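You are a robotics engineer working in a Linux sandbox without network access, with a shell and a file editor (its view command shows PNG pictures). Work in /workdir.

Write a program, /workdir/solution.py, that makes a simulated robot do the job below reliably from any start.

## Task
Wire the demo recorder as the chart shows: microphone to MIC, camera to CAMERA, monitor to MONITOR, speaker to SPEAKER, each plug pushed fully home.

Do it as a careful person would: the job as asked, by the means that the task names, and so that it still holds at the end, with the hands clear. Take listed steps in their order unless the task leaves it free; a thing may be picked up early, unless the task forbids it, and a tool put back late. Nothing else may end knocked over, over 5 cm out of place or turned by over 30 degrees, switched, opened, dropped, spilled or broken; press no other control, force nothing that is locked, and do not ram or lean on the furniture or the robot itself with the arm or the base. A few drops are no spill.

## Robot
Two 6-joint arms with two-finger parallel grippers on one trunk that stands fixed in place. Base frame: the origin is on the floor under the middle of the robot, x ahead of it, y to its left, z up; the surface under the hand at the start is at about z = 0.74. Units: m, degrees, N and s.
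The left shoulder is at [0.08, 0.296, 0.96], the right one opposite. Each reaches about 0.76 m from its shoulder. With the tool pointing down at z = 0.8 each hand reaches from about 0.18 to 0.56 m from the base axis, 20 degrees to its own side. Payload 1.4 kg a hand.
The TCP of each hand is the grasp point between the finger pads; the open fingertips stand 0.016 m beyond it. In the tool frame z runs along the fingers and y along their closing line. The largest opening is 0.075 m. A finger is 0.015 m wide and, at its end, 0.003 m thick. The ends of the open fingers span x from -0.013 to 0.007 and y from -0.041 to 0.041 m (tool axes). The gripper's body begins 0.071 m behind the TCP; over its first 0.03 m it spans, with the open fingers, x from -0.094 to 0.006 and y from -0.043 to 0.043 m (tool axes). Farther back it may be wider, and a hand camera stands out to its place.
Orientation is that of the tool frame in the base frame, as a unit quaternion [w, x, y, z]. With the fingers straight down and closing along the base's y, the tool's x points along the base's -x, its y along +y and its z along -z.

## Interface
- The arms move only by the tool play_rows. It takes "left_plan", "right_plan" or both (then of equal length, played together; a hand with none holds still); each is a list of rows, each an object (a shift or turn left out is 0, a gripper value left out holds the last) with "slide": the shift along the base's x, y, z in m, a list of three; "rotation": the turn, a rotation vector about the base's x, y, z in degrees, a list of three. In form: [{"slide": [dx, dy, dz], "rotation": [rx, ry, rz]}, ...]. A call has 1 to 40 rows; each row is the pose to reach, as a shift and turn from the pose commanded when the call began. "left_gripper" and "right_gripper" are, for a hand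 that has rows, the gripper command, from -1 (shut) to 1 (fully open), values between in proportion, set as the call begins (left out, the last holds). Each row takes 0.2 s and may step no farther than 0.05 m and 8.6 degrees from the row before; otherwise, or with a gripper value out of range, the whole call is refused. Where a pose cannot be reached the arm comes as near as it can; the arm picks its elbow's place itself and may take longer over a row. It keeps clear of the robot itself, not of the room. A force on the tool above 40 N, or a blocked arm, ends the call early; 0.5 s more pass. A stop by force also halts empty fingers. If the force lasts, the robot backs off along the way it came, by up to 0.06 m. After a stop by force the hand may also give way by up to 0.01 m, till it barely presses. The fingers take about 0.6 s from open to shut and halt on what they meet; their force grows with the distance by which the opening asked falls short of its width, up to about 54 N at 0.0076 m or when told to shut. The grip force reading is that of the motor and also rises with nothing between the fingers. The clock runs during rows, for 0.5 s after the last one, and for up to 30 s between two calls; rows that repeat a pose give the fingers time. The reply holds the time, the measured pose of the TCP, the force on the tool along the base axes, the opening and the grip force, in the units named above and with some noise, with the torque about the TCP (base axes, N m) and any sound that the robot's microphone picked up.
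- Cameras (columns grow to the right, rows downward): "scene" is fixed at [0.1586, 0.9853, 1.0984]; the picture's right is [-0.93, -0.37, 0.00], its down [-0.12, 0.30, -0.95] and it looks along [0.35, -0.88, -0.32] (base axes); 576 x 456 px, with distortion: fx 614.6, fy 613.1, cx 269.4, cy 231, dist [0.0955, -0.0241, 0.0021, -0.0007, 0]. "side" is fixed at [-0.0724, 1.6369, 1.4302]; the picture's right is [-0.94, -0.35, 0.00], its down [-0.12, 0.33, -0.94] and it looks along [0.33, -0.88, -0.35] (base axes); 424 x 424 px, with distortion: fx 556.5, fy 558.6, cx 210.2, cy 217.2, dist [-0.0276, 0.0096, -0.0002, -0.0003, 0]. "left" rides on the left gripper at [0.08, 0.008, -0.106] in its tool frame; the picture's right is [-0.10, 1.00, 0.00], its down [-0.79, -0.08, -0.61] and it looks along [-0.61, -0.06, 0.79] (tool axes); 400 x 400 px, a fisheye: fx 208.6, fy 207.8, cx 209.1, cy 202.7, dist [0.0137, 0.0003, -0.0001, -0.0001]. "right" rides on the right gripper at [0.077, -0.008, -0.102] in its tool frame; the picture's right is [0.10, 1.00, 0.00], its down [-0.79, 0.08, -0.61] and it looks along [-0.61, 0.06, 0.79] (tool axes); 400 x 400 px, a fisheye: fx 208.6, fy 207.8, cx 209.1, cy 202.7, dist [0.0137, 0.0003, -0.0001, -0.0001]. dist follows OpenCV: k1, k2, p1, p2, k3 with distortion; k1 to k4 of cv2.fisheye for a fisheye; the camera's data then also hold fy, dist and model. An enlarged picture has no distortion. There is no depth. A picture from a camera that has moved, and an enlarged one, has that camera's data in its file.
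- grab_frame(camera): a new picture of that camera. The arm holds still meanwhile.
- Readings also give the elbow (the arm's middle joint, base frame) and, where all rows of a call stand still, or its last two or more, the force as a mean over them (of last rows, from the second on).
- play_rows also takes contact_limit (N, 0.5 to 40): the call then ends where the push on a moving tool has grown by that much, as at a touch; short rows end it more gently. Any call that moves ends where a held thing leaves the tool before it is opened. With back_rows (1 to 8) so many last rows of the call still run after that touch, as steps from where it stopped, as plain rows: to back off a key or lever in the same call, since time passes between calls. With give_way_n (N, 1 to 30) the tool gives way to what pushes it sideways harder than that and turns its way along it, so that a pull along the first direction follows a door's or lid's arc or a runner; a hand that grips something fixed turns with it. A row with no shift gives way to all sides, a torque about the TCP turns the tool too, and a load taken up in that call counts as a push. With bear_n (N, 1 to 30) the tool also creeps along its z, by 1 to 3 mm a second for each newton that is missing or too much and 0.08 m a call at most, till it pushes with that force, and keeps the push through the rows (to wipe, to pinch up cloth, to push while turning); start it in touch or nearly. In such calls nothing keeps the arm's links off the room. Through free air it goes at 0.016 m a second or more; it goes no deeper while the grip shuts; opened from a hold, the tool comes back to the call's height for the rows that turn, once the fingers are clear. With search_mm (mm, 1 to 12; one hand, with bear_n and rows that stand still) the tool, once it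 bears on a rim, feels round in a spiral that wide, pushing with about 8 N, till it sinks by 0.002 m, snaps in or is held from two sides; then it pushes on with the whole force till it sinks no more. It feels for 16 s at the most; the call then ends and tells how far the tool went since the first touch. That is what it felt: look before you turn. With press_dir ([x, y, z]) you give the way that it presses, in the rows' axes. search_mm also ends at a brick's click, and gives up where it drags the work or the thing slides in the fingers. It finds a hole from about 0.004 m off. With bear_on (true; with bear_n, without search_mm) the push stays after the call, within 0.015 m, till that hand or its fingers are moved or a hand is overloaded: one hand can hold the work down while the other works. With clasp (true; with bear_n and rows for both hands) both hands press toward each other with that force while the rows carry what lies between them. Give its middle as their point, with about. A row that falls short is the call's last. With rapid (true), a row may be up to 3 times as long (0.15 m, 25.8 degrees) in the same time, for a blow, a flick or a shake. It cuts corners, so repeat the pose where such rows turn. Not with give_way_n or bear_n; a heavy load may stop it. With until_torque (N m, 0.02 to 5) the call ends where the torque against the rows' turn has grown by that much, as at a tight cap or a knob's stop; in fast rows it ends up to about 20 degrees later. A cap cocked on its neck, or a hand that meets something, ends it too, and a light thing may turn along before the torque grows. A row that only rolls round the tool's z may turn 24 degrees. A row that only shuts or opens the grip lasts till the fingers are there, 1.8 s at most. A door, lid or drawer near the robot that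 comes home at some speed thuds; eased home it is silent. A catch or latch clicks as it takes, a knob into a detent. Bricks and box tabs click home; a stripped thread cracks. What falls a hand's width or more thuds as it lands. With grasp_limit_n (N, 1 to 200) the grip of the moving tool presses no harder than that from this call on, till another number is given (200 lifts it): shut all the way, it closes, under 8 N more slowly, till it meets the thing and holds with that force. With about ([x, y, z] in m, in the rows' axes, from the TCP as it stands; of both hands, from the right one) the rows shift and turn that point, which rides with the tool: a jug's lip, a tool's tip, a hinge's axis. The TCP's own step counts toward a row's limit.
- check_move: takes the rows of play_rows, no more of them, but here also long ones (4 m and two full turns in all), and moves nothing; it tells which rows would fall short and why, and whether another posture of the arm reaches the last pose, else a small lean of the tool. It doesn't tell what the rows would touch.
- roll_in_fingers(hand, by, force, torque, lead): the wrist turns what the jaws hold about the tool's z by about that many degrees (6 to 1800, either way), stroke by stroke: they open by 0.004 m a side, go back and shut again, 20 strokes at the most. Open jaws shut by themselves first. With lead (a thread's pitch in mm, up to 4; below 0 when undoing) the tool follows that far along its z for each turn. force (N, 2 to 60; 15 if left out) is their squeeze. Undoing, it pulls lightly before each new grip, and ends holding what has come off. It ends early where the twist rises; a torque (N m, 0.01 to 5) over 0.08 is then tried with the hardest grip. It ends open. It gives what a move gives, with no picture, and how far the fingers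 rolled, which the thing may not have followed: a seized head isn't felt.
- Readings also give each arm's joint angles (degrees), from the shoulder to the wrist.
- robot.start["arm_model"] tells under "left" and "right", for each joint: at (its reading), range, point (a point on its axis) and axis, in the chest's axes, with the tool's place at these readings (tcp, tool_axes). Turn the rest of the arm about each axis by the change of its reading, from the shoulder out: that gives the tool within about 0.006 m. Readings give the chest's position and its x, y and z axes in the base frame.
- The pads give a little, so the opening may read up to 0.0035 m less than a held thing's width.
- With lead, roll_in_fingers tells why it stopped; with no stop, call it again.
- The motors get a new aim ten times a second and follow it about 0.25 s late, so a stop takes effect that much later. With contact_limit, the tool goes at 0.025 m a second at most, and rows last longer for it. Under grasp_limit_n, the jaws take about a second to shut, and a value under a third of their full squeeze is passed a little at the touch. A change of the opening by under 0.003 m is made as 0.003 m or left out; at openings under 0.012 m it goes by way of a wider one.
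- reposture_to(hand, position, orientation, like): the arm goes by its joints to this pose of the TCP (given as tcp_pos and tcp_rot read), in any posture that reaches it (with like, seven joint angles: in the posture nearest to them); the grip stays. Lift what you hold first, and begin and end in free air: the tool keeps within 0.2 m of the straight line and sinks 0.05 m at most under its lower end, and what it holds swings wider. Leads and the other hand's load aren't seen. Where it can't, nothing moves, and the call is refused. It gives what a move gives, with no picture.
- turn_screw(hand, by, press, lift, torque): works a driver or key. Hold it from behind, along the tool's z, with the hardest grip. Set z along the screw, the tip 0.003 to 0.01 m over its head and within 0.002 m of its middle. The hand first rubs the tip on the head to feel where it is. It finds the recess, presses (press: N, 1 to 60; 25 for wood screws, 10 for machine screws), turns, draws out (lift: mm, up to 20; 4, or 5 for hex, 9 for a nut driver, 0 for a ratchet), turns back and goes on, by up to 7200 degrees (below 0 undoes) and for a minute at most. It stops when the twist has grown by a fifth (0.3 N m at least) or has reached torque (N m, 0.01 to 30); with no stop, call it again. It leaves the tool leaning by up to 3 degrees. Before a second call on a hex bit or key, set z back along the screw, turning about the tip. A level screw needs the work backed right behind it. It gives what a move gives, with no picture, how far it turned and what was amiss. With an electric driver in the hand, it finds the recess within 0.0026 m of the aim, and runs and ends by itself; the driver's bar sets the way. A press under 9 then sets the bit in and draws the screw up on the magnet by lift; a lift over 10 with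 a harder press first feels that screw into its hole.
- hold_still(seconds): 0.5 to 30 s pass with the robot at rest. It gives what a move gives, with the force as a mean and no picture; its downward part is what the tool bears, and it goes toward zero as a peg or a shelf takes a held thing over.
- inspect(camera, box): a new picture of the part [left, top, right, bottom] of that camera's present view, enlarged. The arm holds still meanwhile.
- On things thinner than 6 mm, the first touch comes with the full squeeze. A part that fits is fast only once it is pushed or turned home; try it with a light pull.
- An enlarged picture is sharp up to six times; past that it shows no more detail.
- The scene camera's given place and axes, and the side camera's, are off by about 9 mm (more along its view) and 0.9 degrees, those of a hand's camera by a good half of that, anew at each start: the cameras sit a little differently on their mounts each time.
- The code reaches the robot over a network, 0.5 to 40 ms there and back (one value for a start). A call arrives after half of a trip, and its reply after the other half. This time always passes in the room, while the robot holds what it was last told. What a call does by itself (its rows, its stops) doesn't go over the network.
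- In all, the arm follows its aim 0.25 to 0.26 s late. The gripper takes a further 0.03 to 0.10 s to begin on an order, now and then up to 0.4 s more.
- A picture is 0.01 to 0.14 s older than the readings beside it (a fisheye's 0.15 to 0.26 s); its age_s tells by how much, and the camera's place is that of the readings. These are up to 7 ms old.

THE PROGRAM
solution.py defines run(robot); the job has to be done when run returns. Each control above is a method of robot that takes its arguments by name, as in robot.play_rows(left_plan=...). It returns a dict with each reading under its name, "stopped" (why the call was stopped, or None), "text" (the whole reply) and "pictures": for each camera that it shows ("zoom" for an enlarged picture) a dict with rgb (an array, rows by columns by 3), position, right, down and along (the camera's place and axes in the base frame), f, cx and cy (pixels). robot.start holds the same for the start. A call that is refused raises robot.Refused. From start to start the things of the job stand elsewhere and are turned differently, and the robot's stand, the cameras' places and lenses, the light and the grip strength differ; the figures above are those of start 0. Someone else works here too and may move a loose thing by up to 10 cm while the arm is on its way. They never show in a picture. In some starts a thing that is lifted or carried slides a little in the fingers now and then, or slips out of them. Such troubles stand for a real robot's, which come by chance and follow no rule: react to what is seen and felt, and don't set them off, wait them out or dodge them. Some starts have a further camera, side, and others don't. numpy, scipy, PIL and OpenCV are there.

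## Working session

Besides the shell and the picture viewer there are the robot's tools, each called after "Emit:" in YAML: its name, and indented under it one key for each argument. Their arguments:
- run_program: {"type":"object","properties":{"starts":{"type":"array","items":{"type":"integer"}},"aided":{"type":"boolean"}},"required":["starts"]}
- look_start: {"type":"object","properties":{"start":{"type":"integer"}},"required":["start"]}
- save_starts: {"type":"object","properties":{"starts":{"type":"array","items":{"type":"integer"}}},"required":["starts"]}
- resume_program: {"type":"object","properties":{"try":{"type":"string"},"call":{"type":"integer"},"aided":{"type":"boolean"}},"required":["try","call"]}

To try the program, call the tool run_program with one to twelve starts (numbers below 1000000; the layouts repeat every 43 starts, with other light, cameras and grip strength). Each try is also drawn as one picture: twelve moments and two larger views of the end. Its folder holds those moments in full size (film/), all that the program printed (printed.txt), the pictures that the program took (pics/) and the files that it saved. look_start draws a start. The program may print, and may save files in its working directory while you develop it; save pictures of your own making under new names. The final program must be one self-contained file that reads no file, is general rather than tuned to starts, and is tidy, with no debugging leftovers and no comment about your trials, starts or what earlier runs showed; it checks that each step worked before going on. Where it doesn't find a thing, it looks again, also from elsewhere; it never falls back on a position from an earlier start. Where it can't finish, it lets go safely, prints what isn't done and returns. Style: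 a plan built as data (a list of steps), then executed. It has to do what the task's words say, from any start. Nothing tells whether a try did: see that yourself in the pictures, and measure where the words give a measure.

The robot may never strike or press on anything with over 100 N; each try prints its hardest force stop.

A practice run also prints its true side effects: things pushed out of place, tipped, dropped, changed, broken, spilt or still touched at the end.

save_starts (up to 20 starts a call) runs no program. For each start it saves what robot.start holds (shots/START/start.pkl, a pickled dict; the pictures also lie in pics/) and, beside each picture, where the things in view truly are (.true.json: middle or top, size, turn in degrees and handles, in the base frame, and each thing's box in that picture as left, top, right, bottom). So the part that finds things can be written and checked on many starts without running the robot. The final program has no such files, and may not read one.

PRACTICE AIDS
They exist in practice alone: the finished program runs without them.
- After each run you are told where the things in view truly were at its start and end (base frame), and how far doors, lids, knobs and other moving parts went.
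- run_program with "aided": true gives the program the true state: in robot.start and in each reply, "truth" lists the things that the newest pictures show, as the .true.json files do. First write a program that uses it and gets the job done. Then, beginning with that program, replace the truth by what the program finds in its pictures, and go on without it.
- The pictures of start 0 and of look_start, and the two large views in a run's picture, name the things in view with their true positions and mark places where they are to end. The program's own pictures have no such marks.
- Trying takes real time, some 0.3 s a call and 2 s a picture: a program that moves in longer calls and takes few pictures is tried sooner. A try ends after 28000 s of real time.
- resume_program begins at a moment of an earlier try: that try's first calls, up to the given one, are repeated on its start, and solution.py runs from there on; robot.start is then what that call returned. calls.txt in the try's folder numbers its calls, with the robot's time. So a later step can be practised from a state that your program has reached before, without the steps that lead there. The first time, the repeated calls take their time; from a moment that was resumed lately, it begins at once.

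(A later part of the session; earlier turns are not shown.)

```bash
cd /workdir && cat src/e_job.py src/z_run.py dev/trace.py tools/t.sh tools/resume.sh tools/build.sh
```

```text
# ---------------------------------------------------------------- the job

# One plug to put in: the hand, the lead and the socket. The first plug of a lead is laid down at `stage` (y) to be
# taken from behind, and then draws the lead along the line `track` (x), so that the second plug comes to lie there.
Step = namedtuple("Step", "hand lead socket stage track", defaults=(None, None))
PLAN = [Step("left", RED, "MIC", 0.22, -0.12), Step("left", RED, "microphone"),
        Step("left", GREY, "CAMERA", 0.32, -0.14), Step("left", GREY, "camera"),
        Step("right", BLACK, "MONITOR", -0.2, -0.12), Step("right", BLACK, "monitor"),
        Step("right", GREEN, "SPEAKER", -0.26, -0.12), Step("right", GREEN, "speaker")]

# How far a plug may be from where it is thought to be: along, across and up; roll, pitch and heading.
ON_BENCH = (0.005, 0.005, 0.0005, DEG, DEG, 10 * DEG)
IN_FINGERS = (0.002, 0.0003, 0.0012, DEG, 4 * DEG, 0.7 * DEG)
IN_SOCKET = (0.004, 0.0005, 0.0005, DEG, DEG, DEG)
PINCH = 0.007
AHEAD = np.array([1.0, 0, 0])
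FORCES = (4, 7, 11, 15, 18, 20, 25, 29, 31, 31, 31)
STEADY_FORCE = 20
BENDING = np.array([0.00029, 0, 0.00019])
ROCKING = np.array([(0, 0, 0), (0, 0, -3), (0, 0, -4), (0, 0, 0), (0, 0, 3), (0, 0, 0), (0, 2, -1), (0, 2.5, 0),
                    (0, 0, 0), (0, -2, -1), (0, -2.5, 0), (0, 0, 0)])
FINGER_ENDS = apply(TOOL_IN_GRIP, corners((-0.0055, 0.0065), (-0.008, 0.008), (0.0155,)))


def socket_pose(name):
    return level(0, SOCKETS[name][0] / 1000, SOCKET_HEIGHT, 0)


def tip_of(lead):
    return pose((BODY_END + lead.pin_length, 0, 0))


def raised(grip, height):
    return pose((0, 0, height)) @ grip


def on_bench(grip):
    """The same pose at the height where the fingertips touch the bench."""
    return raised(grip, -apply(grip, FINGER_ENDS)[:, 2].min())


class Wiring:
    """The state of the job, and the skills that its steps are made of."""

    def __init__(self, robot):
        self.readings, self.obstacles = dict(robot.start), list(FIXTURES)
        self.arms = {name: Arm(robot, self.readings, name, self.obstacles) for name in ("left", "right")}
        self.robot, self.row, self.ready = robot, None, set()
        self.last_seen, self.done, self.lodged = {}, [], set()

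    # -- getting the bearings

    def find_devices(self, arm):
        """Looks at the panels from a safe distance until their lettering is recognised."""
        views = [View(picture) for name, picture in self.readings["pictures"].items() if name != "side"]
        for attempt in range(9):
            rows = [self.row] if self.row is not None and attempt < 3 else guess_rows(views)
            if not rows:
                views = [View(self.robot.grab_frame(camera=name)["pictures"][name]) for name in ("scene", *self.arms)]
                continue
            row = rows[attempt // 3 % len(rows)]
            for each in self.arms.values():
                if each.name not in self.ready:
                    each.row = row
                if each is not arm:
                    self.park(each)
            with suppress(Trouble):
                arm.travel(grip_pose(-0.13, arm.side * (0.13, 0.03, 0.22)[attempt % 3], 0.17, 0, 4))
            view = arm.look()
            for turn in (0, 6, -6, 12, -12):
                arm.row = row @ level(0, 0, 0, turn)
                if arm.register([view], 0.08, 8):
                    self.row = arm.tool_read @ GRIP_IN_TOOL @ inverse(arm.grip)
                    return
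            view.frame = view.read
            views.append(view)
        raise Trouble("the devices were not found")

    def calibrate(self, arm):
        """Teaches the arm where its camera and its fingertips truly are."""
        self.find_devices(arm)
        side, tips, sights = arm.side, False, 0
        for x, y, z, heading, pitch in ((-0.1, 0.05, 0.12, 0, 0), (-0.11, 0.2, 0.08, 0, -32), (-0.1, 0.26, 0.12, 0, 0),
                                        (-0.12, 0.3, 0.08, -40, 0), (-0.12, 0.1, 0.08, 45, 0),
                                        (-0.09, 0.1, 0.07, 0, -32), (-0.09, 0.17, 0.05, 0, 0)):
            try:
                arm.travel(grip_pose(x, side * y, z, side * heading, pitch))
            except Trouble:
                continue
            sights += arm.register([arm.look()], 0.03)
            tips = tips or pitch < 0 and arm.calibrate_fingertips()
        if sights < 3 or not tips:
            raise Trouble(f"the {arm.name} arm could not get its bearings")
        self.ready.add(arm.name)

    # -- finding a plug

    def masked(self, arm, view, margin=0.002):
        """Mask of what the hand, the devices and the seated plugs cover in a picture."""
        boxes = [np.array(box) + (-0.003, 0.003) for box in self.obstacles]
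        parts = [corners(xs, ys, zs) for xs, span, zs in boxes
                 for cuts in [np.linspace(*span, 1 + int(np.ptp(span) / 0.08 + 1))] for ys in zip(cuts, cuts[1:])]
        return arm.hidden(view, margin) | view.cover(parts)

    def plugs_in_sight(self, arm, lead):
        """The poses of this lead's loose plugs that the hand's camera sees from where it is."""
        view = arm.look()
        arm.register([view])
        found = []
        for _, guess in spot_plugs(view, lead, self.masked(arm, view)):
            if all(np.linalg.norm(gap(guess, plug)[:3]) > 0.04 for plug in found) and len(found) < 2:
                close = arm.zoom(guess[:3, 3], 0.05)
                hidden = self.masked(arm, close)
                plug, agreed = max((fit_plug(close, lead, guess @ level(0, 0, 0, flip), ON_BENCH, hidden)
                                    for flip in (0, 180)), key=lambda result: result[1])
                if agreed > 0.62:
                    found.append(plug)
        return found

    def look_down(self, arm, x, y, height):
        """Brings the camera over a place on the bench, as nearly as the arm can."""
        for back, heading, pitch in [(back, heading, pitch) for back in (-0.02, 0.03, -0.07, 0.08, 0.13)
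                                     for heading in (0, 35 * arm.side) for pitch in (-32, -17)]:
            grip = level(x, y, height, heading) @ grip_pose(-back, 0, 0, 0, pitch)
            if arm.reach(grip, spare=0.005) is not None and arm.clearance(grip, FULL_OPENING) > 0.025:
                return arm.travel(grip, opening=FULL_OPENING)
        raise Trouble("no view of that place")

    def find_plug(self, arm, step):
        """The loose plug of the lead that lies nearest to the front of its socket."""
        side, target = arm.side, socket_pose(step.socket)[1, 3]
        first = step.stage is not None
        usual = (-0.04, 0.39 * side) if first else (-0.12, target + 0.06 * side)
        places = [self.last_seen.get(step.lead, usual), usual, (-0.1, 0.27 * side), (-0.08, 0.47 * side),
                  (-0.1, 0.1 * side), (0.08, 0.42 * side), (-0.1, -0.05 * side), (-0.15, 0.36 * side)]
        spare = None
        for count, place in enumerate(places):
            try:
                self.look_down(arm, *place, 0.1 if count < 2 else 0.14)
            except Trouble:
                continue
            for plug in sorted(self.plugs_in_sight(arm, step.lead),
                               key=lambda plug: np.hypot(plug[0, 3] + 0.25, 0.5 * (plug[1, 3] - target))):
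                if not first or plug[0, 3] < 0.03 or abs(heading_of(plug)) > 90:
                    self.last_seen[step.lead] = plug[:2, 3]
                    return plug
                spare = plug
        if spare is None:
            raise Trouble(f"no loose {step.lead.colour} plug was found")
        return spare

    # -- taking and laying down

    def choose_grasp(self, arm, lead, plug, flips, pitches, rolls=(0,)):
        """A free and reachable pose of the grip on a lying plug, or None."""
        for roll, skew, flip, pitch in [(roll, skew, flip, pitch) for roll in rolls for skew in (0, 7, -7, 14, -14, 21, -21)
                                        for flip in flips for pitch in pitches]:
            x, y, _ = apply(plug, (0 if flip else 0.001 - PINCH, 0, 0))
            grip = on_bench(grip_pose(x, y, 0, heading_of(plug) + flip + skew, pitch, roll))
            if (all(arm.clearance(raised(grip, height), self.span(lead)) > 0.004 for height in (0, 0.04, 0.07))
                    and all(arm.reach(raised(grip, height), spare=0.006) is not None for height in (0, 0.07))):
                return grip
        return None

    @staticmethod
    def span(lead):
        return lead.body[0] + 0.016

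    @staticmethod
    def holds(arm, lead):
        return abs(arm.opening + 0.0008 - lead.body[0]) < 0.0025

    def take(self, arm, lead, plug, grip):
        """Picks a plug up from the bench; its pose in the grip, if it was taken from behind."""
        arm.travel(raised(grip, 0.03), opening=self.span(lead))
        arm.register([arm.look()])
        view = arm.zoom(plug[:3, 3], 0.04)
        seen, agreed = fit_plug(view, lead, plug, np.array(ON_BENCH) * 0.4, arm.hidden(view, 0.001))
        if agreed < 0.35:
            raise Trouble("the plug is no longer there")
        if agreed > 0.6:
            grip = pose(gap(seen, plug)[:3] * (1, 1, 0)) @ grip
        arm.go(raised(grip, 0.012), raised(grip, -0.002), stride=0.01, touching=True)
        if gap(arm.grip, grip)[2] > 0.003:
            raise Trouble("something lies under the fingers")
        arm.set_opening(0)
        arm.go(raised(grip, 0.035))
        if not self.holds(arm, lead):
            raise Trouble("the fingers did not get the plug")
        return inverse(grip) @ level(*grip[:2, 3], lead.body[1] / 2, heading_of(grip)) @ pose((PINCH, 0, 0))

    def lay_down(self, arm, lead):
        """Lowers the hand to the bench where it is, lets go and rises."""
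        grip = on_bench(arm.grip)
        arm.go(raised(grip, 0.012), raised(grip, 0.001), stride=0.015, touching=True)
        arm.set_opening(self.span(lead) + 0.008)
        self.last_seen[lead] = grip[:2, 3]
        arm.go(raised(grip, 0.06))

    def turn_round(self, arm, step, plug):
        """Lays a plug where and so that it can be taken from behind."""
        grip = self.choose_grasp(arm, step.lead, plug, (180, 0), (-24, -32, -12, 0, 10), (0, 15, -15))
        if grip is None:
            raise Trouble(f"the {step.lead.colour} plug is out of reach")
        flip = 180 * (plug[:2, 0] @ grip[:2, 0] < 0)
        pitch, roll = arm.numbers(grip)[4:]
        side = arm.side
        if step.stage is not None:
            stop, wanted = (-0.135, step.stage), -50 * side
            via = (-0.14, side * max(side * plug[1, 3], side * step.stage + 0.1))
        else:
            stop, wanted = (-0.11, side * np.clip(side * plug[1, 3], 0.22, 0.27)), 40 * side
            via = stop
        ahead = arm.azimuth(stop)
        turn = wrap(wanted + flip - ahead)
        for share in np.arange(1, 0, -0.04):
            goal = raised(on_bench(grip_pose(*stop, 0, ahead + share * turn, pitch, roll)), 0.03)
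            if arm.reach(goal, spare=0.008) is not None and arm.clearance(goal, 0.04) > 0.01:
                break
        self.take(arm, step.lead, plug, grip)
        halfway = (arm.numbers(goal)[3] + arm.numbers(grip)[3]) / 2
        arm.go(grip_pose(*via, 0.05, halfway, min(pitch, -20)), goal)
        self.lay_down(arm, step.lead)

    # -- putting a plug in

    def carry(self, arm, step):
        """Brings the held plug before its socket; a first plug draws the lead after it, along the bench."""
        start, end, side = arm.grip[1, 3], socket_pose(step.socket)[1, 3], arm.side
        front = grip_pose(-0.1, end, 0.06, 0, -30)
        if step.stage is not None and side * (start - end) > 0.08:
            heading = side * max(-95, side * arm.azimuth((step.track, start)) - 100)
            arm.go(grip_pose(step.track, start - 0.03 * side, 0.15, heading, -10),
                   grip_pose(step.track, end, 0.15, -95 * side, -10), grip_pose(-0.085, end, 0.1, -30 * side, -15), front)
        else:
            arm.travel(front)

    def see_hold(self, arm, lead, held, view, grip, spread):
        """The plug's pose in the grip, from a picture of it in the fingers."""
        hidden, best = arm.hidden(view, 0.0005), (held, 0)
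        for pitch in (0, 10, -10, 20, -20):
            plug, agreed = fit_plug(view, lead, grip @ pose(turn=(0, pitch * DEG, 0)) @ held, spread, hidden,
                                    (0.003, 0.002, 0.001, 0.001))
            if agreed > best[1] + 0.05:
                best = inverse(grip) @ plug, agreed
            if best[1] > 0.85:
                break
        held, agreed = best
        if agreed < 0.5 or np.linalg.norm(gap(held, np.eye(4))[3:]) > 9 * DEG or abs(held[2, 3]) > 0.004:
            raise Trouble("the plug has slid in the fingers")
        return held

    def feel(self, arm, tip):
        """The true pose of the plug's tip while the arm bends under its push."""
        grip = arm.grip_under_load()
        if grip is None:
            raise Trouble("the panel is out of sight")
        return grip @ tip

    def push(self, arm, tip, seen, places, forces):
        """Leads the plug's tip, level, from where it was seen through these places, pushing with these forces."""
        bend, path = arm.grip @ tip @ inverse(seen), [arm.joints]
        strains = [arm.strain((arm.grip @ tip)[:3, 3], force) for force in forces]
        for place in places:
            path.append(arm.joints_for(bend @ pose(place) @ inverse(tip), path[-1])[0])
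        arm.follow(np.add(arm.led(path[1:]), strains))

    def approach(self, arm, lead, tip, place):
        """Brings the plug's tip close before a place on the panel; its pose there."""
        for distance in (0.016, 0.006):
            arm.go(pose(place - distance * AHEAD) @ inverse(tip), stride=0.008)
            arm.register([arm.look()], 0.007)
        if not self.holds(arm, lead):
            raise Trouble("the plug has slipped out")
        return arm.grip @ tip

    def touch(self, arm, tip, seen, place):
        """Sets the plug's tip lightly on a place on the panel; its pose there."""
        self.push(arm, tip, seen, place + np.outer(np.arange(-3, 4) * 0.001, AHEAD),
                  np.outer((0, 0, 0, 0, 1, 2.5, FORCES[0]), AHEAD))
        return self.feel(arm, tip)

    def measure_hold(self, arm, step, held):
        """Where the plug truly sits in the grip: seen against the bench, and its tip touched on the panel."""
        lead, above = step.lead, socket_pose(step.socket)[:3, 3] + (0, 0, 0.01)
        if not self.holds(arm, lead):
            raise Trouble("the plug has slipped out")
        view, grip = arm.zoom(apply(arm.grip @ held, (0.004, 0, 0)), 0.032), arm.grip
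        held = self.see_hold(arm, lead, held, view, grip, IN_FINGERS)
        tip = held @ tip_of(lead)
        seen = self.touch(arm, tip, self.approach(arm, lead, tip, above), above)
        if seen[0, 3] > 0.003:
            seen = self.touch(arm, tip, seen, above + seen[0, 3] * AHEAD)
        arm.relax()
        return self.see_hold(arm, lead, held @ pose(-seen[0, 3] * AHEAD), view, grip, (0.0003, *IN_FINGERS[1:]))

    def enter(self, arm, tip, seen, centre):
        """Feels for the socket with the plug's tip until that sinks in; its pose then."""
        share = np.linspace(0, 1, 36)
        spiral = np.sin(np.pi * share)[:, None] * np.c_[0 * share, np.cos(24 * share), np.sin(24 * share)]
        for radius in (0, 0, 0.003, 0, 0.006, 0, 0.009):
            if radius:
                self.push(arm, tip, seen, centre + radius * spiral, np.outer([2.5] * 35 + [FORCES[0]], AHEAD))
                seen = self.feel(arm, tip)
            else:
                seen = self.touch(arm, tip, seen, centre)
            if seen[0, 3] > 0.0011:
                return seen
        raise Trouble("the plug did not find the socket")

    def press_home(self, arm, lead, tip, seen, centre):
        """Feeds the plug in with no more force than it takes, rocking it where it sticks; True once it has snapped."""
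        level_now, held_force, stride = 0, FORCES[0], 0.003
        for _ in range(40):
            force, depth = FORCES[level_now], seen[0, 3]
            if force > STEADY_FORCE:
                aside = (0, 0, 2 * (level_now % 3 - 1) * (force == FORCES[-1]))
                forces = np.outer((18, force, force, force, 16), AHEAD) + aside
            else:
                forces = force * AHEAD + (ROCKING if force > 12 else ROCKING[:1])
            places = centre + (depth + stride) * AHEAD + np.outer(forces[:, 0] - held_force, BENDING)
            held_force = 0
            with suppress(Trouble):
                self.push(arm, tip, seen, places, forces)
                held_force = forces[-1, 0]
            seen = self.feel(arm, tip)
            stride = np.clip(1.3 * (seen[0, 3] - depth), 0.002, 0.006)
            level_now += seen[0, 3] - depth < 0.0012
            if arm.heard_snap or level_now == len(FORCES) or seen[0, 3] > lead.pin_length + 0.005:
                break
        arm.relax()
        return arm.heard_snap

    def insert(self, arm, step, held):
        """Finds the socket with the plug's tip, pushes the plug home and lets go."""
        centre, tip = socket_pose(step.socket)[:3, 3], held @ tip_of(step.lead)
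        arm.heard_snap = False
        seen = self.enter(arm, tip, self.approach(arm, step.lead, tip, centre), centre)
        self.finish(arm, step, tip, seen)

    def finish(self, arm, step, tip, seen):
        centre = socket_pose(step.socket)[:3, 3]
        self.lodged.add(step)
        home = self.press_home(arm, step.lead, tip, seen, centre)
        arm.set_opening(self.span(step.lead))
        arm.go(pose((-0.02, 0, 0.05)) @ arm.grip)
        if not home:
            raise Trouble("the plug did not snap home")
        self.obstacles.append(((-0.05, 0), (centre[1] - 0.011, centre[1] + 0.011), (0.03, 0.048)))
        self.last_seen.pop(step.lead, None)

    def seen_in_socket(self, arm, step):
        """The pose of the plug that sticks in the step's socket, or None."""
        lead, home = step.lead, socket_pose(step.socket) @ pose((-BODY_END, 0, 0))
        arm.travel(grip_pose(-0.075, home[1, 3], 0.095, 0, -18), opening=FULL_OPENING)
        arm.register([arm.look()], 0.007)
        view = arm.zoom(apply(home, (-0.01, 0, 0)), 0.045)
        plug, agreed = max((fit_plug(view, lead, home @ pose(-out * AHEAD), IN_SOCKET, arm.hidden(view, 0.001))
                            for out in np.arange(0, lead.pin_length, 0.006)), key=lambda result: result[1])
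        return plug if agreed > 0.55 else None

    def push_again(self, arm, step, plug):
        """Takes a plug that sticks in its socket and pushes it home."""
        held = pose((PINCH, 0, 0))
        grip, tip = pose(plug[:3, 3]) @ inverse(held), held @ tip_of(step.lead)
        arm.go(raised(grip, 0.03), opening=self.span(step.lead))
        for height in (0.008, 0):
            arm.register([arm.look()])
            arm.go(raised(grip, height), stride=0.008)
        arm.set_opening(0)
        if not self.holds(arm, step.lead):
            raise Trouble("the fingers did not get the plug")
        arm.heard_snap = False
        self.finish(arm, step, tip, self.feel(arm, tip))

    # -- the steps of the plan

    def recover(self, arm, step):
        """After a mishap: lays down what the hand holds, or leaves it in its socket, and lifts the hand."""
        arm.relax()
        if arm.opening > 0.003 and arm.reading("finger_force") > 20 and step not in self.lodged:
            with suppress(Trouble):
                x, y = arm.grip[:2, 3]
                if x > -0.085 and abs(y) < 0.32:
                    arm.go(pose((-0.09 - x, 0, 0)) @ arm.grip)
                self.lay_down(arm, step.lead)
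        arm.set_opening(max(arm.opening, self.span(step.lead)))
        with suppress(Trouble):
            arm.go(raised(arm.grip, max(0.005, 0.07 - arm.grip[2, 3])))

    def attempt(self, arm, step):
        """One try at a step; False if it only got the plug ready."""
        plug = self.seen_in_socket(arm, step) if step in self.lodged else None
        if plug is not None:
            self.push_again(arm, step, plug)
            return True
        self.lodged.discard(step)
        plug = self.find_plug(arm, step)
        grip = self.choose_grasp(arm, step.lead, plug, (0,), (0, 5, -3))
        if grip is None:
            self.turn_round(arm, step, plug)
            return False
        held = self.take(arm, step.lead, plug, grip)
        self.carry(arm, step)
        self.insert(arm, step, self.measure_hold(arm, step, held))
        return True

    def connect(self, step):
        """Carries out one step of the plan, beginning it anew after a mishap."""
        arm, trouble = self.arms[step.hand], Trouble("the plug could not be turned round")
        if arm.name not in self.ready:
            self.calibrate(arm)
        for _ in range(6):
            try:
                if self.attempt(arm, step):
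                    return
            except Trouble as mishap:
                trouble = mishap
                with suppress(Trouble):
                    self.recover(arm, step)
        raise trouble

    def park(self, arm):
        """Swings an arm to its side, high over the bench and clear of the devices."""
        to_row = inverse(arm.row)
        if arm.side * arm.tool_read[1, 3] > 0.38 and arm.tool_read[2, 3] > BENCH_HEIGHT + 0.17:
            return
        for x, y, z in ((0.28, 0.45, 0.95), (0.2, 0.42, 1.05), (0.26, 0.3, 1.05)):
            with suppress(Trouble):
                return arm.travel(to_row @ grip_pose(x, arm.side * y, z, 20 * arm.side, -32), opening=FULL_OPENING)


def run(robot):
    job = Wiring(robot)
    for step in PLAN:
        try:
            job.connect(step)
            job.done.append(step)
        except Trouble as trouble:
            print(f"Not done: {step.lead.colour} plug in {step.socket}: {trouble}")
    for name in job.ready:
        job.park(job.arms[name])


# ======================= development tracing (not part of the final program)
import pickle, time, os, traceback, functools as _ft
np.set_printoptions(suppress=True, linewidth=200, precision=1)
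_LOG = open('trace.txt', 'w'); KEEP = []; _R = {}
def say(*a): print('%4d' % len(_R['r'].log), *a, file=_LOG, flush=True)
def show(T): return 'None' if T is None else '(%.1f %.1f %.1f | %.1f %.1f %.1f)' % (*T[:3, 3] * 1000, *Rotation.from_matrix(T[:3, :3]).as_euler('ZYX', degrees=True))
def g6(d): return d * [1e3, 1e3, 1e3, 57.3, 57.3, 57.3]
class Recorder:
    def __init__(self, robot, offset=0):
        self._r = robot; self.start = robot.start; self.Refused = robot.Refused; self.log = [None] * offset
    def __getattr__(self, name):
        f = getattr(self._r, name)
        def call(**k):
            r = f(**k); self.log.append((name, k, {a: b for a, b in r.items() if a != 'pictures'}))
            odd = [l for l in r.get('text', '').split('\n') if l and not l.startswith(('clock', 'left_', 'right_', 'chest')) and 'joints allow' not in l and not l.startswith('stops so far')]
            if odd and name not in ('grab_frame', 'inspect', 'check_move'): say('   [%s]' % name, ' | '.join(odd))
            return r
        return call
def keep(tag, view, **k):
    d = dict(view.__dict__); d['rgb'] = cv2.imencode('.jpg', np.uint8(view.rgb), [cv2.IMWRITE_JPEG_QUALITY, 97, cv2.IMWRITE_JPEG_SAMPLING_FACTOR, cv2.IMWRITE_JPEG_SAMPLING_FACTOR_444])[1]
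    if 'hidden' in k: k['hidden'] = np.packbits(k['hidden'])
    KEEP.append(dict(tag=tag, call=len(_R['r'].log), view=d, **k)); return len(KEEP) - 1
def wrap_(owner, name, after=None, before=None):
    f = owner[name] if isinstance(owner, dict) else getattr(owner, name)
    @_ft.wraps(f)
    def g(*a, **k):
        _R.setdefault('stack', []).append(name)
        try:
            c = before(*a, **k) if before else None
            r = f(*a, **k)
            if after: after(r, c, *a, **k)
            return r
        except Trouble as t:
            if not getattr(t, 'said', 0): say('!!', '/'.join(_R['stack']), t); t.said = 1
            raise
        finally: _R['stack'].pop()
    if isinstance(owner, dict): owner[name] = g
    else: setattr(owner, name, g)
def caller(): return _R['stack'][-2] if len(_R['stack']) > 1 else ''
def _fit(r, c, view, lead, guess, spread, hidden, *a, **k):
    i = keep(caller(), view, P=r[0], guess=guess, lead=lead.colour, hidden=hidden, spread=spread)
    say('  fit#%d' % i, caller(), show(r[0]), 'q %.2f' % r[1], 'rel', show(inverse(guess) @ r[0]))
def _spot(r, c, view, lead, hidden):
    i = keep('spot', view, P=r[0][1] if r else None, lead=lead.colour, hidden=hidden); say('  spot#%d' % i, [('%.2f' % s, '%.0f %.0f %.0f' % (*P[:2, 3] * 1000, heading_of(P))) for s, P in r])
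def _reg(r, c, arm, views, *a, **k):
    d = g6(gap(arm.grip, c))
    if not r or caller() in ('find_devices', 'calibrate'): say('  reg#%d' % keep('reg', views[0], hidden=arm.hidden(views[0], 0.0)), caller(), r, d)
def scene(tag='scene'):
    keep(tag, View(_R['r'].grab_frame(camera='scene')['pictures']['scene']))
def snap(job, name):
    d = dict(job.__dict__); d.pop('robot'); d['calls'] = len(_R['r'].log)
    d['arms'] = {n: {k: (dict(v.__dict__) if k == 'chain' else v) for k, v in a.__dict__.items() if k != 'robot'} for n, a in job.arms.items()}
    d['done'] = [s.socket for s in job.done]; d['lodged'] = [s.socket for s in job.lodged]; d['last_seen'] = {k.colour: v for k, v in job.last_seen.items()}
    pickle.dump(d, open(f'snap_{name}.pkl', 'wb'))
def restore(job, path):
    d = pickle.load(open(path, 'rb')); _R['r'].log = [None] * d.pop('calls')
    for n, v in d['arms'].items():
        c = Chain.__new__(Chain); c.__dict__.update(v['chain']); v['chain'] = c
        a = Arm.__new__(Arm); a.__dict__.update(v); a.robot = _R['r']; d['arms'][n] = a
    d['done'] = [s for s in PLAN if s.socket in d['done']]; d['lodged'] = {s for s in PLAN if s.socket in d['lodged']}; d['last_seen'] = {s.lead: d['last_seen'][s.lead.colour] for s in PLAN if s.lead.colour in d['last_seen']}
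    job.__dict__.update(d); job.robot = _R['r']
G = globals()
wrap_(G, 'fit_plug', _fit); wrap_(G, 'spot_plugs', _spot)
wrap_(G, 'guess_rows', lambda r, c, v: say('  rows', [show(x) for x in r]))
wrap_(Arm, 'register', _reg, lambda arm, *a, **k: arm.grip)
wrap_(Arm, 'calibrate_fingertips', lambda r, c, arm: say('  tips', r, g6(arm.state[MOUNT])))
for n in ('go', 'travel', 'grip_under_load'): wrap_(Arm, n)
for n in ('find_devices', 'plugs_in_sight', 'look_down', 'insert', 'carry', 'lay_down', 'finish', 'park', 'approach', 'push_again', 'attempt'): wrap_(Wiring, n)
wrap_(Wiring, 'see_hold', lambda r, c, *a: say(' hold', show(r)))
wrap_(Wiring, 'measure_hold')
wrap_(Wiring, 'seen_in_socket', lambda r, c, *a: say(' in socket', show(r)))
wrap_(Wiring, 'calibrate', lambda r, c, job, arm: (say('calibrated', arm.name, 'row', show(job.row)), snap(job, 'cal_' + arm.name)))
wrap_(Wiring, 'connect', lambda r, c, job, step: (say('DONE', step.socket), job.seen_in_socket(job.arms[step.hand], step)), lambda job, step: (say('== step', step.socket), snap(job, step.socket)))
wrap_(Wiring, 'find_plug', lambda r, c, *a: say(' plug', show(r)))
wrap_(Wiring, 'take', lambda r, c, job, arm, lead, plug, grip: say(' took at', show(grip), 'w %.1f' % (arm.opening * 1000)))
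wrap_(Wiring, 'turn_round', lambda r, c, job, arm, *a: say(' laid', show(arm.grip)))
wrap_(Wiring, 'recover', None, lambda job, arm, step: (say(' recover w %.1f' % (arm.opening * 1000)), keep('recover', arm.look())))
wrap_(Wiring, 'push', lambda r, c, job, arm, tip, seen, places, forces: _R.update(push='F %.0f f %s w %.1f' % (np.max(forces), arm.reading('force').round(), arm.opening * 1000)))
wrap_(Wiring, 'feel', lambda r, c, *a: say('  ' + caller(), show(r), _R.pop('push', '')))
for n in ('enter', 'press_home', 'touch'): wrap_(Wiring, n)
RESUME = globals().get('RESUME')
_init = Wiring.__init__
def _new(self, robot):
    if RESUME: restore(self, RESUME); PLAN[:] = [s for s in PLAN if s not in self.done]
    else: _init(self, robot)
    _R['job'] = self
Wiring.__init__ = _new
_run = run
def run(robot):
    _R['r'] = robot = Recorder(robot); t0 = time.time()
    try: _run(robot)
    except Exception: traceback.print_exc(file=_LOG); raise
    finally:
        say('real %.0f s cpu %.0f s' % (time.time() - t0, time.process_time()))
        pickle.dump(KEEP, open('keep.pkl', 'wb')); pickle.dump(robot.log, open('log.pkl', 'wb'))
#!/bin/bash
# t.sh RUN [from-call] [to-call]: short trace
f=$(ls -d /workdir/runs/$1* | head -1)/trace.txt
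awk -v a=${2:-0} -v b=${3:-99999} '$1+0>=a && $1+0<=b && $1 ~ /^[0-9]+$/' $f | grep -v "plugs_in_sight (" | grep -v " reg \[" | grep -v "calibrate True" | grep -v "take False\|sight False" | sed 's/ rows F/ F/; s/read \[[^]]*\]//; s/  */ /g; s/the commanded pose is now the measured one//; s/the left arm was stopped://; s/the right arm was stopped://' | cut -c1-${W:-150}
#!/bin/bash
# resume.sh RUN SNAP : build a dev solution that resumes from that snapshot; prints the call number
cd /workdir; d=$(ls -d runs/$1* | head -1); echo "RESUME='/workdir/$d/snap_$2.pkl'" > dev/_resume.py
tools/build.sh src/z_run.py dev/_resume.py dev/trace.py
python3 -c "import pickle,sys;sys.path.insert(0,'dev');print('$d',pickle.load(open('$d/snap_$2.pkl','rb'))['calls'])"
#!/bin/bash
# build.sh [extra files]: concatenate src parts (+ extras) into solution.py and dev/lib.py
cd /workdir; cat src/[a-y]_*.py > dev/lib.py; cat dev/lib.py "$@" > solution.py; python3 -c "import ast;ast.parse(open('solution.py').read())"
```

```bash
cd /workdir && sed -n 1,48p src/c_arm.py; cat src/d_plugs.py
```

```text
# ---------------------------------------------------------------- an arm, its camera and its calibration

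FULL_OPENING = 0.075
TILT = 32
# The grip frame sits where the fingertips hold a plug, x along the plug; the tool leans forward over it.
TOOL_IN_GRIP = pose(turn=(0, -TILT * DEG, 0)) @ pose(turn=np.diag([-1.0, 1, -1])) @ pose((0, 0, -0.012))
GRIP_IN_TOOL = inverse(TOOL_IN_GRIP)
FRICTION = np.array([0.4, 0.8, 0.9, 0.7, 0.7, 0.6]) * DEG
STIFFNESS = np.array([80, 80, 80, 10, 10, 10])
STAND_TOP = ((-0.3, 0.155), (-0.425, 0.425), (0, 0.83))
FINGERTIP = np.array([0.005, 0.0015, 0.016])

# Calibration: stand (shift, turn), joint offsets, joint sag, camera mount (shift, turn), play (shift, turn).
STAND, OFFSETS, SAG, MOUNT, PLAY = (slice(k, k + 6) for k in range(0, 30, 6))
CALIBRATION_MEAN = np.r_[np.zeros(12), np.array([0, 0.04, 0.04, 0.6, 0.3, 0]) * DEG, np.zeros(12)]
CALIBRATION_SPREAD = np.r_[0.03, 0.03, 0.008, np.array([1.0, 1.2, 4]) * DEG,
                           np.array([0.1, 1.5, 1.5, 2.5, 2.5, 2.5]) * DEG,
                           np.array([0.01, 0.08, 0.08, 0.4, 0.7, 0.01]) * DEG,
                           0.005, 0.005, 0.01, np.full(3, 0.55 * DEG),
                           np.full(3, 0.0008), np.full(3, 0.25 * DEG)]


def grip_pose(x, y, z, heading, pitch=0, roll=0):
    """A pose of the grip frame; a positive pitch lifts its nose."""
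    return pose((x, y, z), Rotation.from_euler("ZYX", (heading, -pitch, roll), degrees=True).as_matrix())


def hand_solids(opening, margin):
    """Convex solids, in the tool frame, that enclose the fingers and the gripper's body."""
    inner = opening / 2 - margin
    sections = ((0.016 + margin, -0.0055, 0.0065, 0.003), (-0.023, -0.043, 0.007, 0.016),
                (-0.037, -0.062, 0.007, 0.022), (-0.048, -0.095, 0.007, 0.026), (-0.07, -0.095, 0.007, 0.03))
    rings = [corners((front - margin, back + margin), (inner, inner + thickness + 2 * margin), (z,))
             for z, front, back, thickness in sections]
    fingers = [np.vstack(pair) * (1, side, 1) for side in (1, -1) for pair in zip(rings, rings[1:])]
    slices = np.linspace(-0.06, 0.06, 5)
    return fingers + [corners((-0.094, 0.012 + margin), ys, (-0.2, -0.062 + margin)) for ys in zip(slices, slices[1:])]


@functools.lru_cache(None)
def hand_points(opening):
    """Points all over the hand, its wrist and its camera, in the tool frame."""
    solids = hand_solids(opening, 0.0)[:8] + [corners((-0.094, 0.006), (-0.045, 0.045), (-0.1, -0.062)),
                                              corners((-0.08, -0.008), (-0.036, 0.036), (-0.24, -0.1)),
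                                              corners((0.065, 0.1), (-0.025, 0.025), (-0.125, -0.09))]
    shares = np.linspace(0, 1, 5)[:, None, None, None]


# ---------------------------------------------------------------- the plugs and how they are seen

# A plug's frame sits in the middle of its body, x toward the pin. Sections are (width, height).
Lead = namedtuple("Lead", "colour body pin pin_length")
RED = Lead("red", (0.0147, 0.0147), (0.0063, 0.0063), 0.030)
GREY = Lead("grey", (0.021, 0.012), (0.014, 0.0045), 0.009)
BLACK = Lead("black", (0.021, 0.012), (0.014, 0.0045), 0.009)
GREEN = Lead("green", (0.012, 0.012), (0.0035, 0.0035), 0.014)
BODY_END, RELIEF_END = 0.016, -0.026
EDGE_KERNEL = np.float32([[1, 2, 3, 4, 5, 0, -5, -4, -3, -2, -1]]) / 15


def ring(x, width, height):
    """Points round a cross-section: a circle, or a rectangle with rounded corners."""
    angle = np.arange(24) * 15 * DEG + 7.5 * DEG
    round_part = np.c_[np.cos(angle), np.sin(angle)]
    radius = width / 2 if width == height else 0.0016
    return np.c_[np.full(24, x), np.sign(round_part) * (np.array([width, height]) / 2 - radius) + radius * round_part]


def plug_solids(lead):
    """Body, strain relief and pin, as convex solids."""
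    tip, blunt = BODY_END + lead.pin_length, np.array(lead.pin) - 0.4 * lead.pin[1]
    edge = 0.0003 if lead.body[0] == lead.body[1] else 0.0011
    return (np.vstack([ring(end * (BODY_END - inset), *(np.array(lead.body) - 2 * (edge - inset)))
                       for end in (1, -1) for inset in (0, edge)]),
            np.vstack([ring(RELIEF_END, 0.0055, 0.0055), ring(-BODY_END, 0.008, 0.008)]),
            np.vstack([ring(BODY_END, *lead.pin), ring(tip - 0.3 * lead.pin[1], *lead.pin), ring(tip, *blunt)]))


def ramp(values, low, high):
    return np.float32(np.clip((values - low) / (high - low), 0, 1))


def tones_of(view):
    return np.log(cv2.GaussianBlur(view.rgb, (0, 0), 1.0 if view.model is None else 0.5) + 10)


def likeness(view, lead, hidden):
    """Per pixel, from 0 to 1: how much it looks like this lead's plastic, and how little like the bench."""
    tones = tones_of(view)
    free = tones[~hidden & (view.rgb.sum(2) > 150)][::7]
    warmth = np.where(abs(free[:, 0] - free[:, 1] - 0.12) < 0.22, free[:, 0] - free[:, 2], -1)
    wood = np.median(free[warmth >= np.percentile(warmth, 75) - 0.08], axis=0)
    red, green, blue = (tones - wood).transpose(2, 0, 1)
    neutral = ramp(blue - red, 0.06, 0.26)
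    plain = ramp(abs(red - green), 0.5, 0.3)
    plastic = {"red": ramp(red - green + 0.7 * np.maximum(blue - green, 0), 0.12, 0.42),
               "green": ramp(green - red, 0.15, 0.45),
               "grey": neutral * plain * ramp(green, -0.95, -0.7),
               "black": ramp(red, -0.55, -1.0) * plain}[lead.colour]
    return plastic, np.max([plastic, neutral, ramp(red, -0.55, -0.9)], axis=0)


def outline(view, solids, plug, hidden):
    """Points of the plug (in its frame) on its silhouette, their outward normals in the picture, and their solids."""
    shapes = [np.float32(view.project(apply(plug, solid))) for solid in solids]
    hulls = [cv2.convexHull(shape, returnPoints=False)[:, 0] for shape in shapes]
    spacing = 0.0012 * view.focal[0] / np.linalg.norm(view.local(plug[:3, 3]))
    found = []
    for part, (solid, shape, hull) in enumerate(zip(solids, shapes, hulls)):
        closed = np.r_[hull, hull[0]]
        run = np.r_[0, np.cumsum(np.linalg.norm(np.diff(shape[closed], axis=0), axis=1))]
        for place in np.arange(spacing / 2, run[-1], spacing):
            edge = np.searchsorted(run, place) - 1
            share = (place - run[edge]) / (run[edge + 1] - run[edge])
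            first, second = closed[edge:edge + 2]
            pixel = shape[first] + share * (shape[second] - shape[first])
            normal = unit((shape[second] - shape[first])[::-1] * (1, -1))
            normal *= np.sign(normal @ (pixel - shape.mean(0)))
            beyond = pixel + 0.7 * spacing * normal
            if not (0 <= beyond.min() and (beyond < view.size - 1).all()) or hidden[int(beyond[1]), int(beyond[0])]:
                continue
            if all(cv2.pointPolygonTest(shapes[other][hulls[other]], beyond.tolist(), False) < 0
                   for other in range(len(solids)) if other != part):
                found.append((solid[first] + share * (solid[second] - solid[first]), normal, part))
    return [np.array(column) for column in zip(*found)] if len(found) > 8 else None


def fit_plug(view, lead, guess, spread, hidden, reaches=(0.005, 0.003, 0.0015, 0.001)):
    """Fits a plug's silhouette to a picture: its pose, and the share of the silhouette that was found there."""
    images, solids = (*likeness(view, lead, hidden), tones_of(view)), plug_solids(lead)
    step = 0.0002 * view.focal[0] / np.linalg.norm(view.local(guess[:3, 3]))
    state, agreed, prior = np.zeros(7), 0, np.diag(np.r_[spread, step] ** 2)
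    for reach in reaches:
        edge = outline(view, solids, guess @ pose(state[:3], state[3:6]), hidden)
        if edge is None:
            return guess, 0
        points, normals, parts = edge

        def pixels(trial):
            return view.project(apply(guess @ pose(trial[:3], trial[3:6]), points)) + trial[6] * normals

        offsets = np.arange(-int(reach / 0.0002) - 5, int(reach / 0.0002) + 6) * step
        lines = np.float32(pixels(state)[:, None] + offsets[:, None] * normals[:, None])
        plastic, foreign, tones = (cv2.filter2D(cv2.remap(image, lines[..., 0], lines[..., 1], cv2.INTER_LINEAR,
                                                          borderMode=cv2.BORDER_REPLICATE), -1, EDGE_KERNEL)[:, 5:-5]
                                   for image in images)
        contrast = np.abs(tones).max(2)
        drops = 0.65 * np.where(parts[:, None] == 2, foreign, plastic) + 0.55 * contrast / (contrast + 0.15)
        offsets = offsets[5:-5]
        best = (drops * (1 - 0.3 * (offsets / offsets[-1]) ** 2)).argmax(1)
        near = np.maximum(drops, 0) ** 2 * (abs(offsets - offsets[best][:, None]) < 2.5 * step) + 1e-9
        seen = pixels(state) + (near @ offsets / near.sum(1))[:, None] * normals
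        weight = ramp(drops.max(1), 0.12, 0.5) * np.where(parts == 2, 0.6, 1)

        def errors(trial):
            return ((pixels(trial) - seen) * normals).sum(1) / (1.5 * step)

        state = fit(lambda trial: errors(trial) * weight, np.zeros(7), prior, state, 2.0, 4)[0]
        agreed = np.mean(((abs(errors(state)) < 2.2) * (weight > 0.25))[parts < 2]) if (parts < 2).any() else 0
    return guess @ pose(state[:3], state[3:6]), agreed


def spot_plugs(view, lead, hidden):
    """Likely poses of this lead's plugs on the bench, with their scores, best first."""
    step, half = 0.001, 30
    x, y = np.mgrid[-0.22:0.22:step, -0.22:0.22:step]
    plane = np.dstack([x + view.frame[0, 3], y + view.frame[1, 3], np.full_like(x, lead.body[1] / 2)])
    steep = unit(view.frame[:3, 3] - plane)[..., 2] > 0.5
    shown = np.float32(view.sees(plane) & steep & (view.sample(plane, np.float32(hidden)) == 0))
    plastic, foreign = (view.sample(plane, image) * shown for image in likeness(view, lead, hidden))
    foreign = np.maximum(0.4 * (1 - shown), 0.5 * (foreign + plastic))
    offsets = np.dstack(np.mgrid[-half:half + 1, -half:half + 1] * step)
    scores = []
    for heading in range(0, 360, 10):
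        ahead, aside = (offsets @ level(0, 0, 0, heading)[:2, :2]).transpose(2, 0, 1)
        aside = abs(aside) - lead.body[0] / 2
        body = (abs(ahead) < BODY_END) & (aside < 0)
        relief = (ahead < -BODY_END) & (ahead > RELIEF_END - 0.003) & (aside < 0.003 - lead.body[0] / 2)
        around = (abs(ahead) < 0.027) & (aside < 0.009) & (aside > 0.003)
        around |= (abs(abs(ahead) - 0.023) < 0.004) & (aside > 0.006 - lead.body[0] / 2) & (aside < 0.003) & (ahead < 0)
        around |= (abs(ahead - (0.028 if lead is GREY else 0.023)) < 0.004) & (aside < 0.003)
        scores.append(cv2.filter2D(plastic, -1, np.float32(0.85 * body / body.sum() + 0.15 * relief / relief.sum()))
                      - cv2.filter2D(foreign, -1, np.float32(around / around.sum())))
    best, turn, found = np.max(scores, axis=0), np.argmax(scores, axis=0), []
    while best.max() > 0.4 and len(found) < 4:
        at = np.unravel_index(best.argmax(), best.shape)
        found.append((best[at], level(*plane[at], 10 * turn[at])))
        best[np.linalg.norm(plane - plane[at], axis=2) < 0.022] = 0
    return found
```

Emit:
run_program:
  starts: [0,1,2,3]

```text
start 0: the program ran to its end; ended at 714 s after 481 calls; force stops 0; side effects: none; picture: runs/024_start0/film.png
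truly, at the start (base frame, m): red microphone lead middle [0.521, 0.453, 0.744]; red microphone plug middle [0.376, 0.438, 0.747], turned 86.0 degrees; red microphone plug middle [0.663, 0.417, 0.747], turned -94.0 degrees; grey video lead middle [0.442, 0.537, 0.743]; grey video plug middle [0.312, 0.5, 0.746], turned 95.0 degrees; grey video plug middle [0.578, 0.524, 0.746], turned -85.0 degrees; black video lead middle [0.49, -0.385, 0.743]; black video plug middle [0.354, -0.389, 0.746], turned 102.0 degrees; black video plug middle [0.615, -0.332, 0.746], turned -78.0 degrees; green speaker lead middle [0.576, -0.308, 0.743]; green speaker plug middle [0.447, -0.268, 0.746], turned 83.0 degrees; green speaker plug middle [0.716, -0.303, 0.746], turned -97.0 degrees; wiring chart middle [0.717, 0.096, 0.873], turned -96.0 degrees
truly, at the end (base frame, m): red microphone lead middle [0.369, 0.253, 0.765]; red microphone plug middle [0.444, 0.169, 0.78], turned -90.0 degrees; red microphone plug middle [0.444, 0.34, 0.78], turned -90.0 degrees; grey video lead middle [0.361, 0.18, 0.766]; grey video plug middle [0.433, 0.113, 0.78], turned -91.0 degrees; grey video plug middle [0.433, 0.251, 0.781], turned -89.0 degrees; black video lead middle [0.361, -0.01, 0.765]; black video plug middle [0.433, 0.056, 0.78], turned -89.0 degrees; black video plug middle [0.433, -0.081, 0.78], turned -90.0 degrees; green speaker lead middle [0.37, -0.083, 0.77]; green speaker plug middle [0.436, 0.001, 0.78], turned -90.0 degrees; green speaker plug middle [0.435, -0.175, 0.78], turned -90.0 degrees

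start 1: the program ran to its end; ended at 749 s after 513 calls; force stops 0; side effects: none; picture: runs/024_start1/film.png
truly, at the start (base frame, m): red microphone lead middle [0.579, 0.354, 0.744]; red microphone plug middle [0.433, 0.368, 0.747], turned 74.0 degrees; red microphone plug middle [0.71, 0.29, 0.747], turned -106.0 degrees; grey video lead middle [0.497, 0.518, 0.743]; grey video plug middle [0.361, 0.517, 0.746], turned 80.0 degrees; grey video plug middle [0.624, 0.469, 0.746], turned -100.0 degrees; black video lead middle [0.449, -0.433, 0.743]; black video plug middle [0.314, -0.442, 0.746], turned 105.0 degrees; black video plug middle [0.572, -0.375, 0.746], turned -75.0 degrees; green speaker lead middle [0.538, -0.357, 0.743]; green speaker plug middle [0.414, -0.306, 0.746], turned 76.0 degrees; green speaker plug middle [0.678, -0.373, 0.746], turned -104.0 degrees
truly, at the end (base frame, m): red microphone lead middle [0.369, 0.203, 0.765]; red microphone plug middle [0.444, 0.119, 0.78], turned -90.0 degrees; red microphone plug middle [0.444, 0.29, 0.78], turned -90.0 degrees; grey video lead middle [0.361, 0.131, 0.766]; grey video plug middle [0.433, 0.063, 0.78], turned -91.0 degrees; grey video plug middle [0.433, 0.201, 0.78], turned -90.0 degrees; black video lead middle [0.361, -0.061, 0.766]; black video plug middle [0.433, 0.006, 0.78], turned -88.0 degrees; black video plug middle [0.433, -0.131, 0.78], turned -90.0 degrees; green speaker lead middle [0.371, -0.132, 0.771]; green speaker plug middle [0.436, -0.049, 0.78], turned -90.0 degrees; green speaker plug middle [0.436, -0.225, 0.78], turned -90.0 degrees

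start 2: the program ran to its end; ended at 1215 s after 769 calls; force stops 1, the hardest at 40 N; side effects: dr grey lead a on the floor; dr grey lead b on the floor; picture: runs/024_start2/film.png
truly, at the start (base frame, m): red microphone lead middle [0.525, 0.353, 0.744]; red microphone plug middle [0.38, 0.37, 0.747], turned 73.0 degrees; red microphone plug middle [0.655, 0.286, 0.747], turned -107.0 degrees; grey video lead middle [0.501, 0.519, 0.743]; grey video plug middle [0.366, 0.501, 0.746], turned 87.0 degrees; grey video plug middle [0.633, 0.487, 0.746], turned -93.0 degrees; black video lead middle [0.447, -0.442, 0.743]; black video plug middle [0.317, -0.403, 0.746], turned 84.0 degrees; black video plug middle [0.583, -0.431, 0.746], turned -96.0 degrees; green speaker lead middle [0.483, -0.351, 0.743]; green speaker plug middle [0.348, -0.322, 0.746], turned 89.0 degrees; green speaker plug middle [0.62, -0.329, 0.746], turned -91.0 degrees
truly, at the end (base frame, m): red microphone lead middle [0.369, 0.204, 0.763]; red microphone plug middle [0.444, 0.119, 0.78], turned -90.0 degrees; red microphone plug middle [0.443, 0.29, 0.78], turned -90.0 degrees; grey video lead middle [0.172, 0.166, 0.043]; grey video plug middle [0.14, 0.281, 0.01], turned -178.0 degrees; grey video plug middle [0.274, 0.099, 0.011], turned 53.0 degrees; black video lead middle [0.362, -0.06, 0.763]; black video plug middle [0.433, 0.006, 0.78], turned -89.0 degrees; black video plug middle [0.433, -0.131, 0.78], turned -90.0 degrees; green speaker lead middle [0.37, -0.137, 0.768]; green speaker plug middle [0.436, -0.049, 0.78], turned -89.0 degrees; green speaker plug middle [0.436, -0.225, 0.78], turned -89.0 degrees
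Not done: grey plug in CAMERA: the plug did not find the socket
Not done: grey plug in camera: no loose grey plug was found

start 3: the program ran to its end; ended at 665 s after 453 calls; force stops 0; side effects: none; picture: runs/024_start3/film.png
truly, at the start (base frame, m): red microphone lead middle [0.462, 0.396, 0.744]; red microphone plug middle [0.324, 0.348, 0.747], turned 99.0 degrees; red microphone plug middle [0.608, 0.394, 0.747], turned -81.0 degrees; grey video lead middle [0.595, 0.43, 0.744]; grey video plug middle [0.464, 0.393, 0.746], turned 95.0 degrees; grey video plug middle [0.73, 0.417, 0.746], turned -85.0 degrees; black video lead middle [0.619, -0.366, 0.743]; black video plug middle [0.487, -0.401, 0.746], turned 116.0 degrees; black video plug middle [0.728, -0.286, 0.746], turned -64.0 degrees; green speaker lead middle [0.57, -0.301, 0.743]; green speaker plug middle [0.433, -0.324, 0.746], turned 110.0 degrees; green speaker plug middle [0.688, -0.231, 0.746], turned -70.0 degrees
truly, at the end (base frame, m): red microphone lead middle [0.369, 0.203, 0.766]; red microphone plug middle [0.444, 0.119, 0.78], turned -90.0 degrees; red microphone plug middle [0.444, 0.29, 0.78], turned -90.0 degrees; grey video lead middle [0.361, 0.131, 0.766]; grey video plug middle [0.433, 0.063, 0.78], turned -91.0 degrees; grey video plug middle [0.433, 0.201, 0.781], turned -90.0 degrees; black video lead middle [0.361, -0.059, 0.765]; black video plug middle [0.433, 0.007, 0.78], turned -89.0 degrees; black video plug middle [0.433, -0.131, 0.78], turned -91.0 degrees; green speaker lead middle [0.369, -0.137, 0.769]; green speaker plug middle [0.435, -0.049, 0.78], turned -89.0 degrees; green speaker plug middle [0.436, -0.225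, 0.78], turned -90.0 degrees
```

View /workdir/runs/024_start0/film.png

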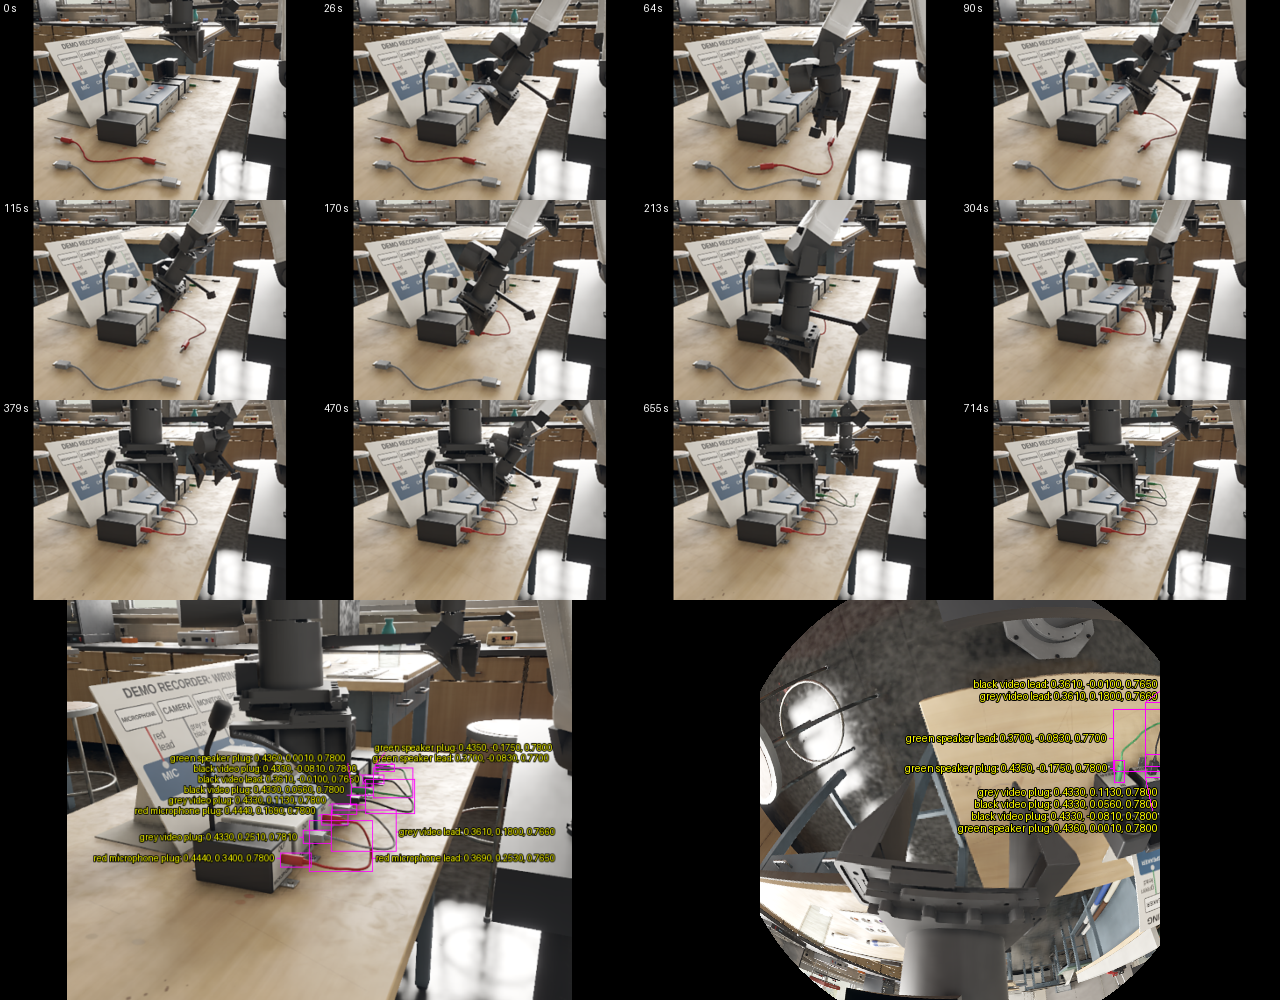

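```bash
cd /workdir; ls runs | tail -5; tools/t.sh $(basename runs/*_start2 | tail -1) 0 1 >/dev/null; d=$(ls -d runs/*_start2 | tail -1); echo $d; grep -n "== step" $d/trace.txt; tail -1 $d/trace.txt
```

```text
023_start2
024_start0
024_start1
024_start2
024_start3
runs/024_start2
1:   0 == step MIC
54:  86 == step microphone
91: 142 == step CAMERA
203: 378 == step camera
323: 533 == step MONITOR
378: 613 == step monitor
409: 663 == step SPEAKER
443: 720 == step speaker
 769 real 2460 s cpu 70 sbasename: extra operand ‘runs/023_start2’
Try 'basename --help' for more information.
awk: fatal: cannot open file `/workdir/runs/004_start10/trace.txt' for reading: No such file or directory
```

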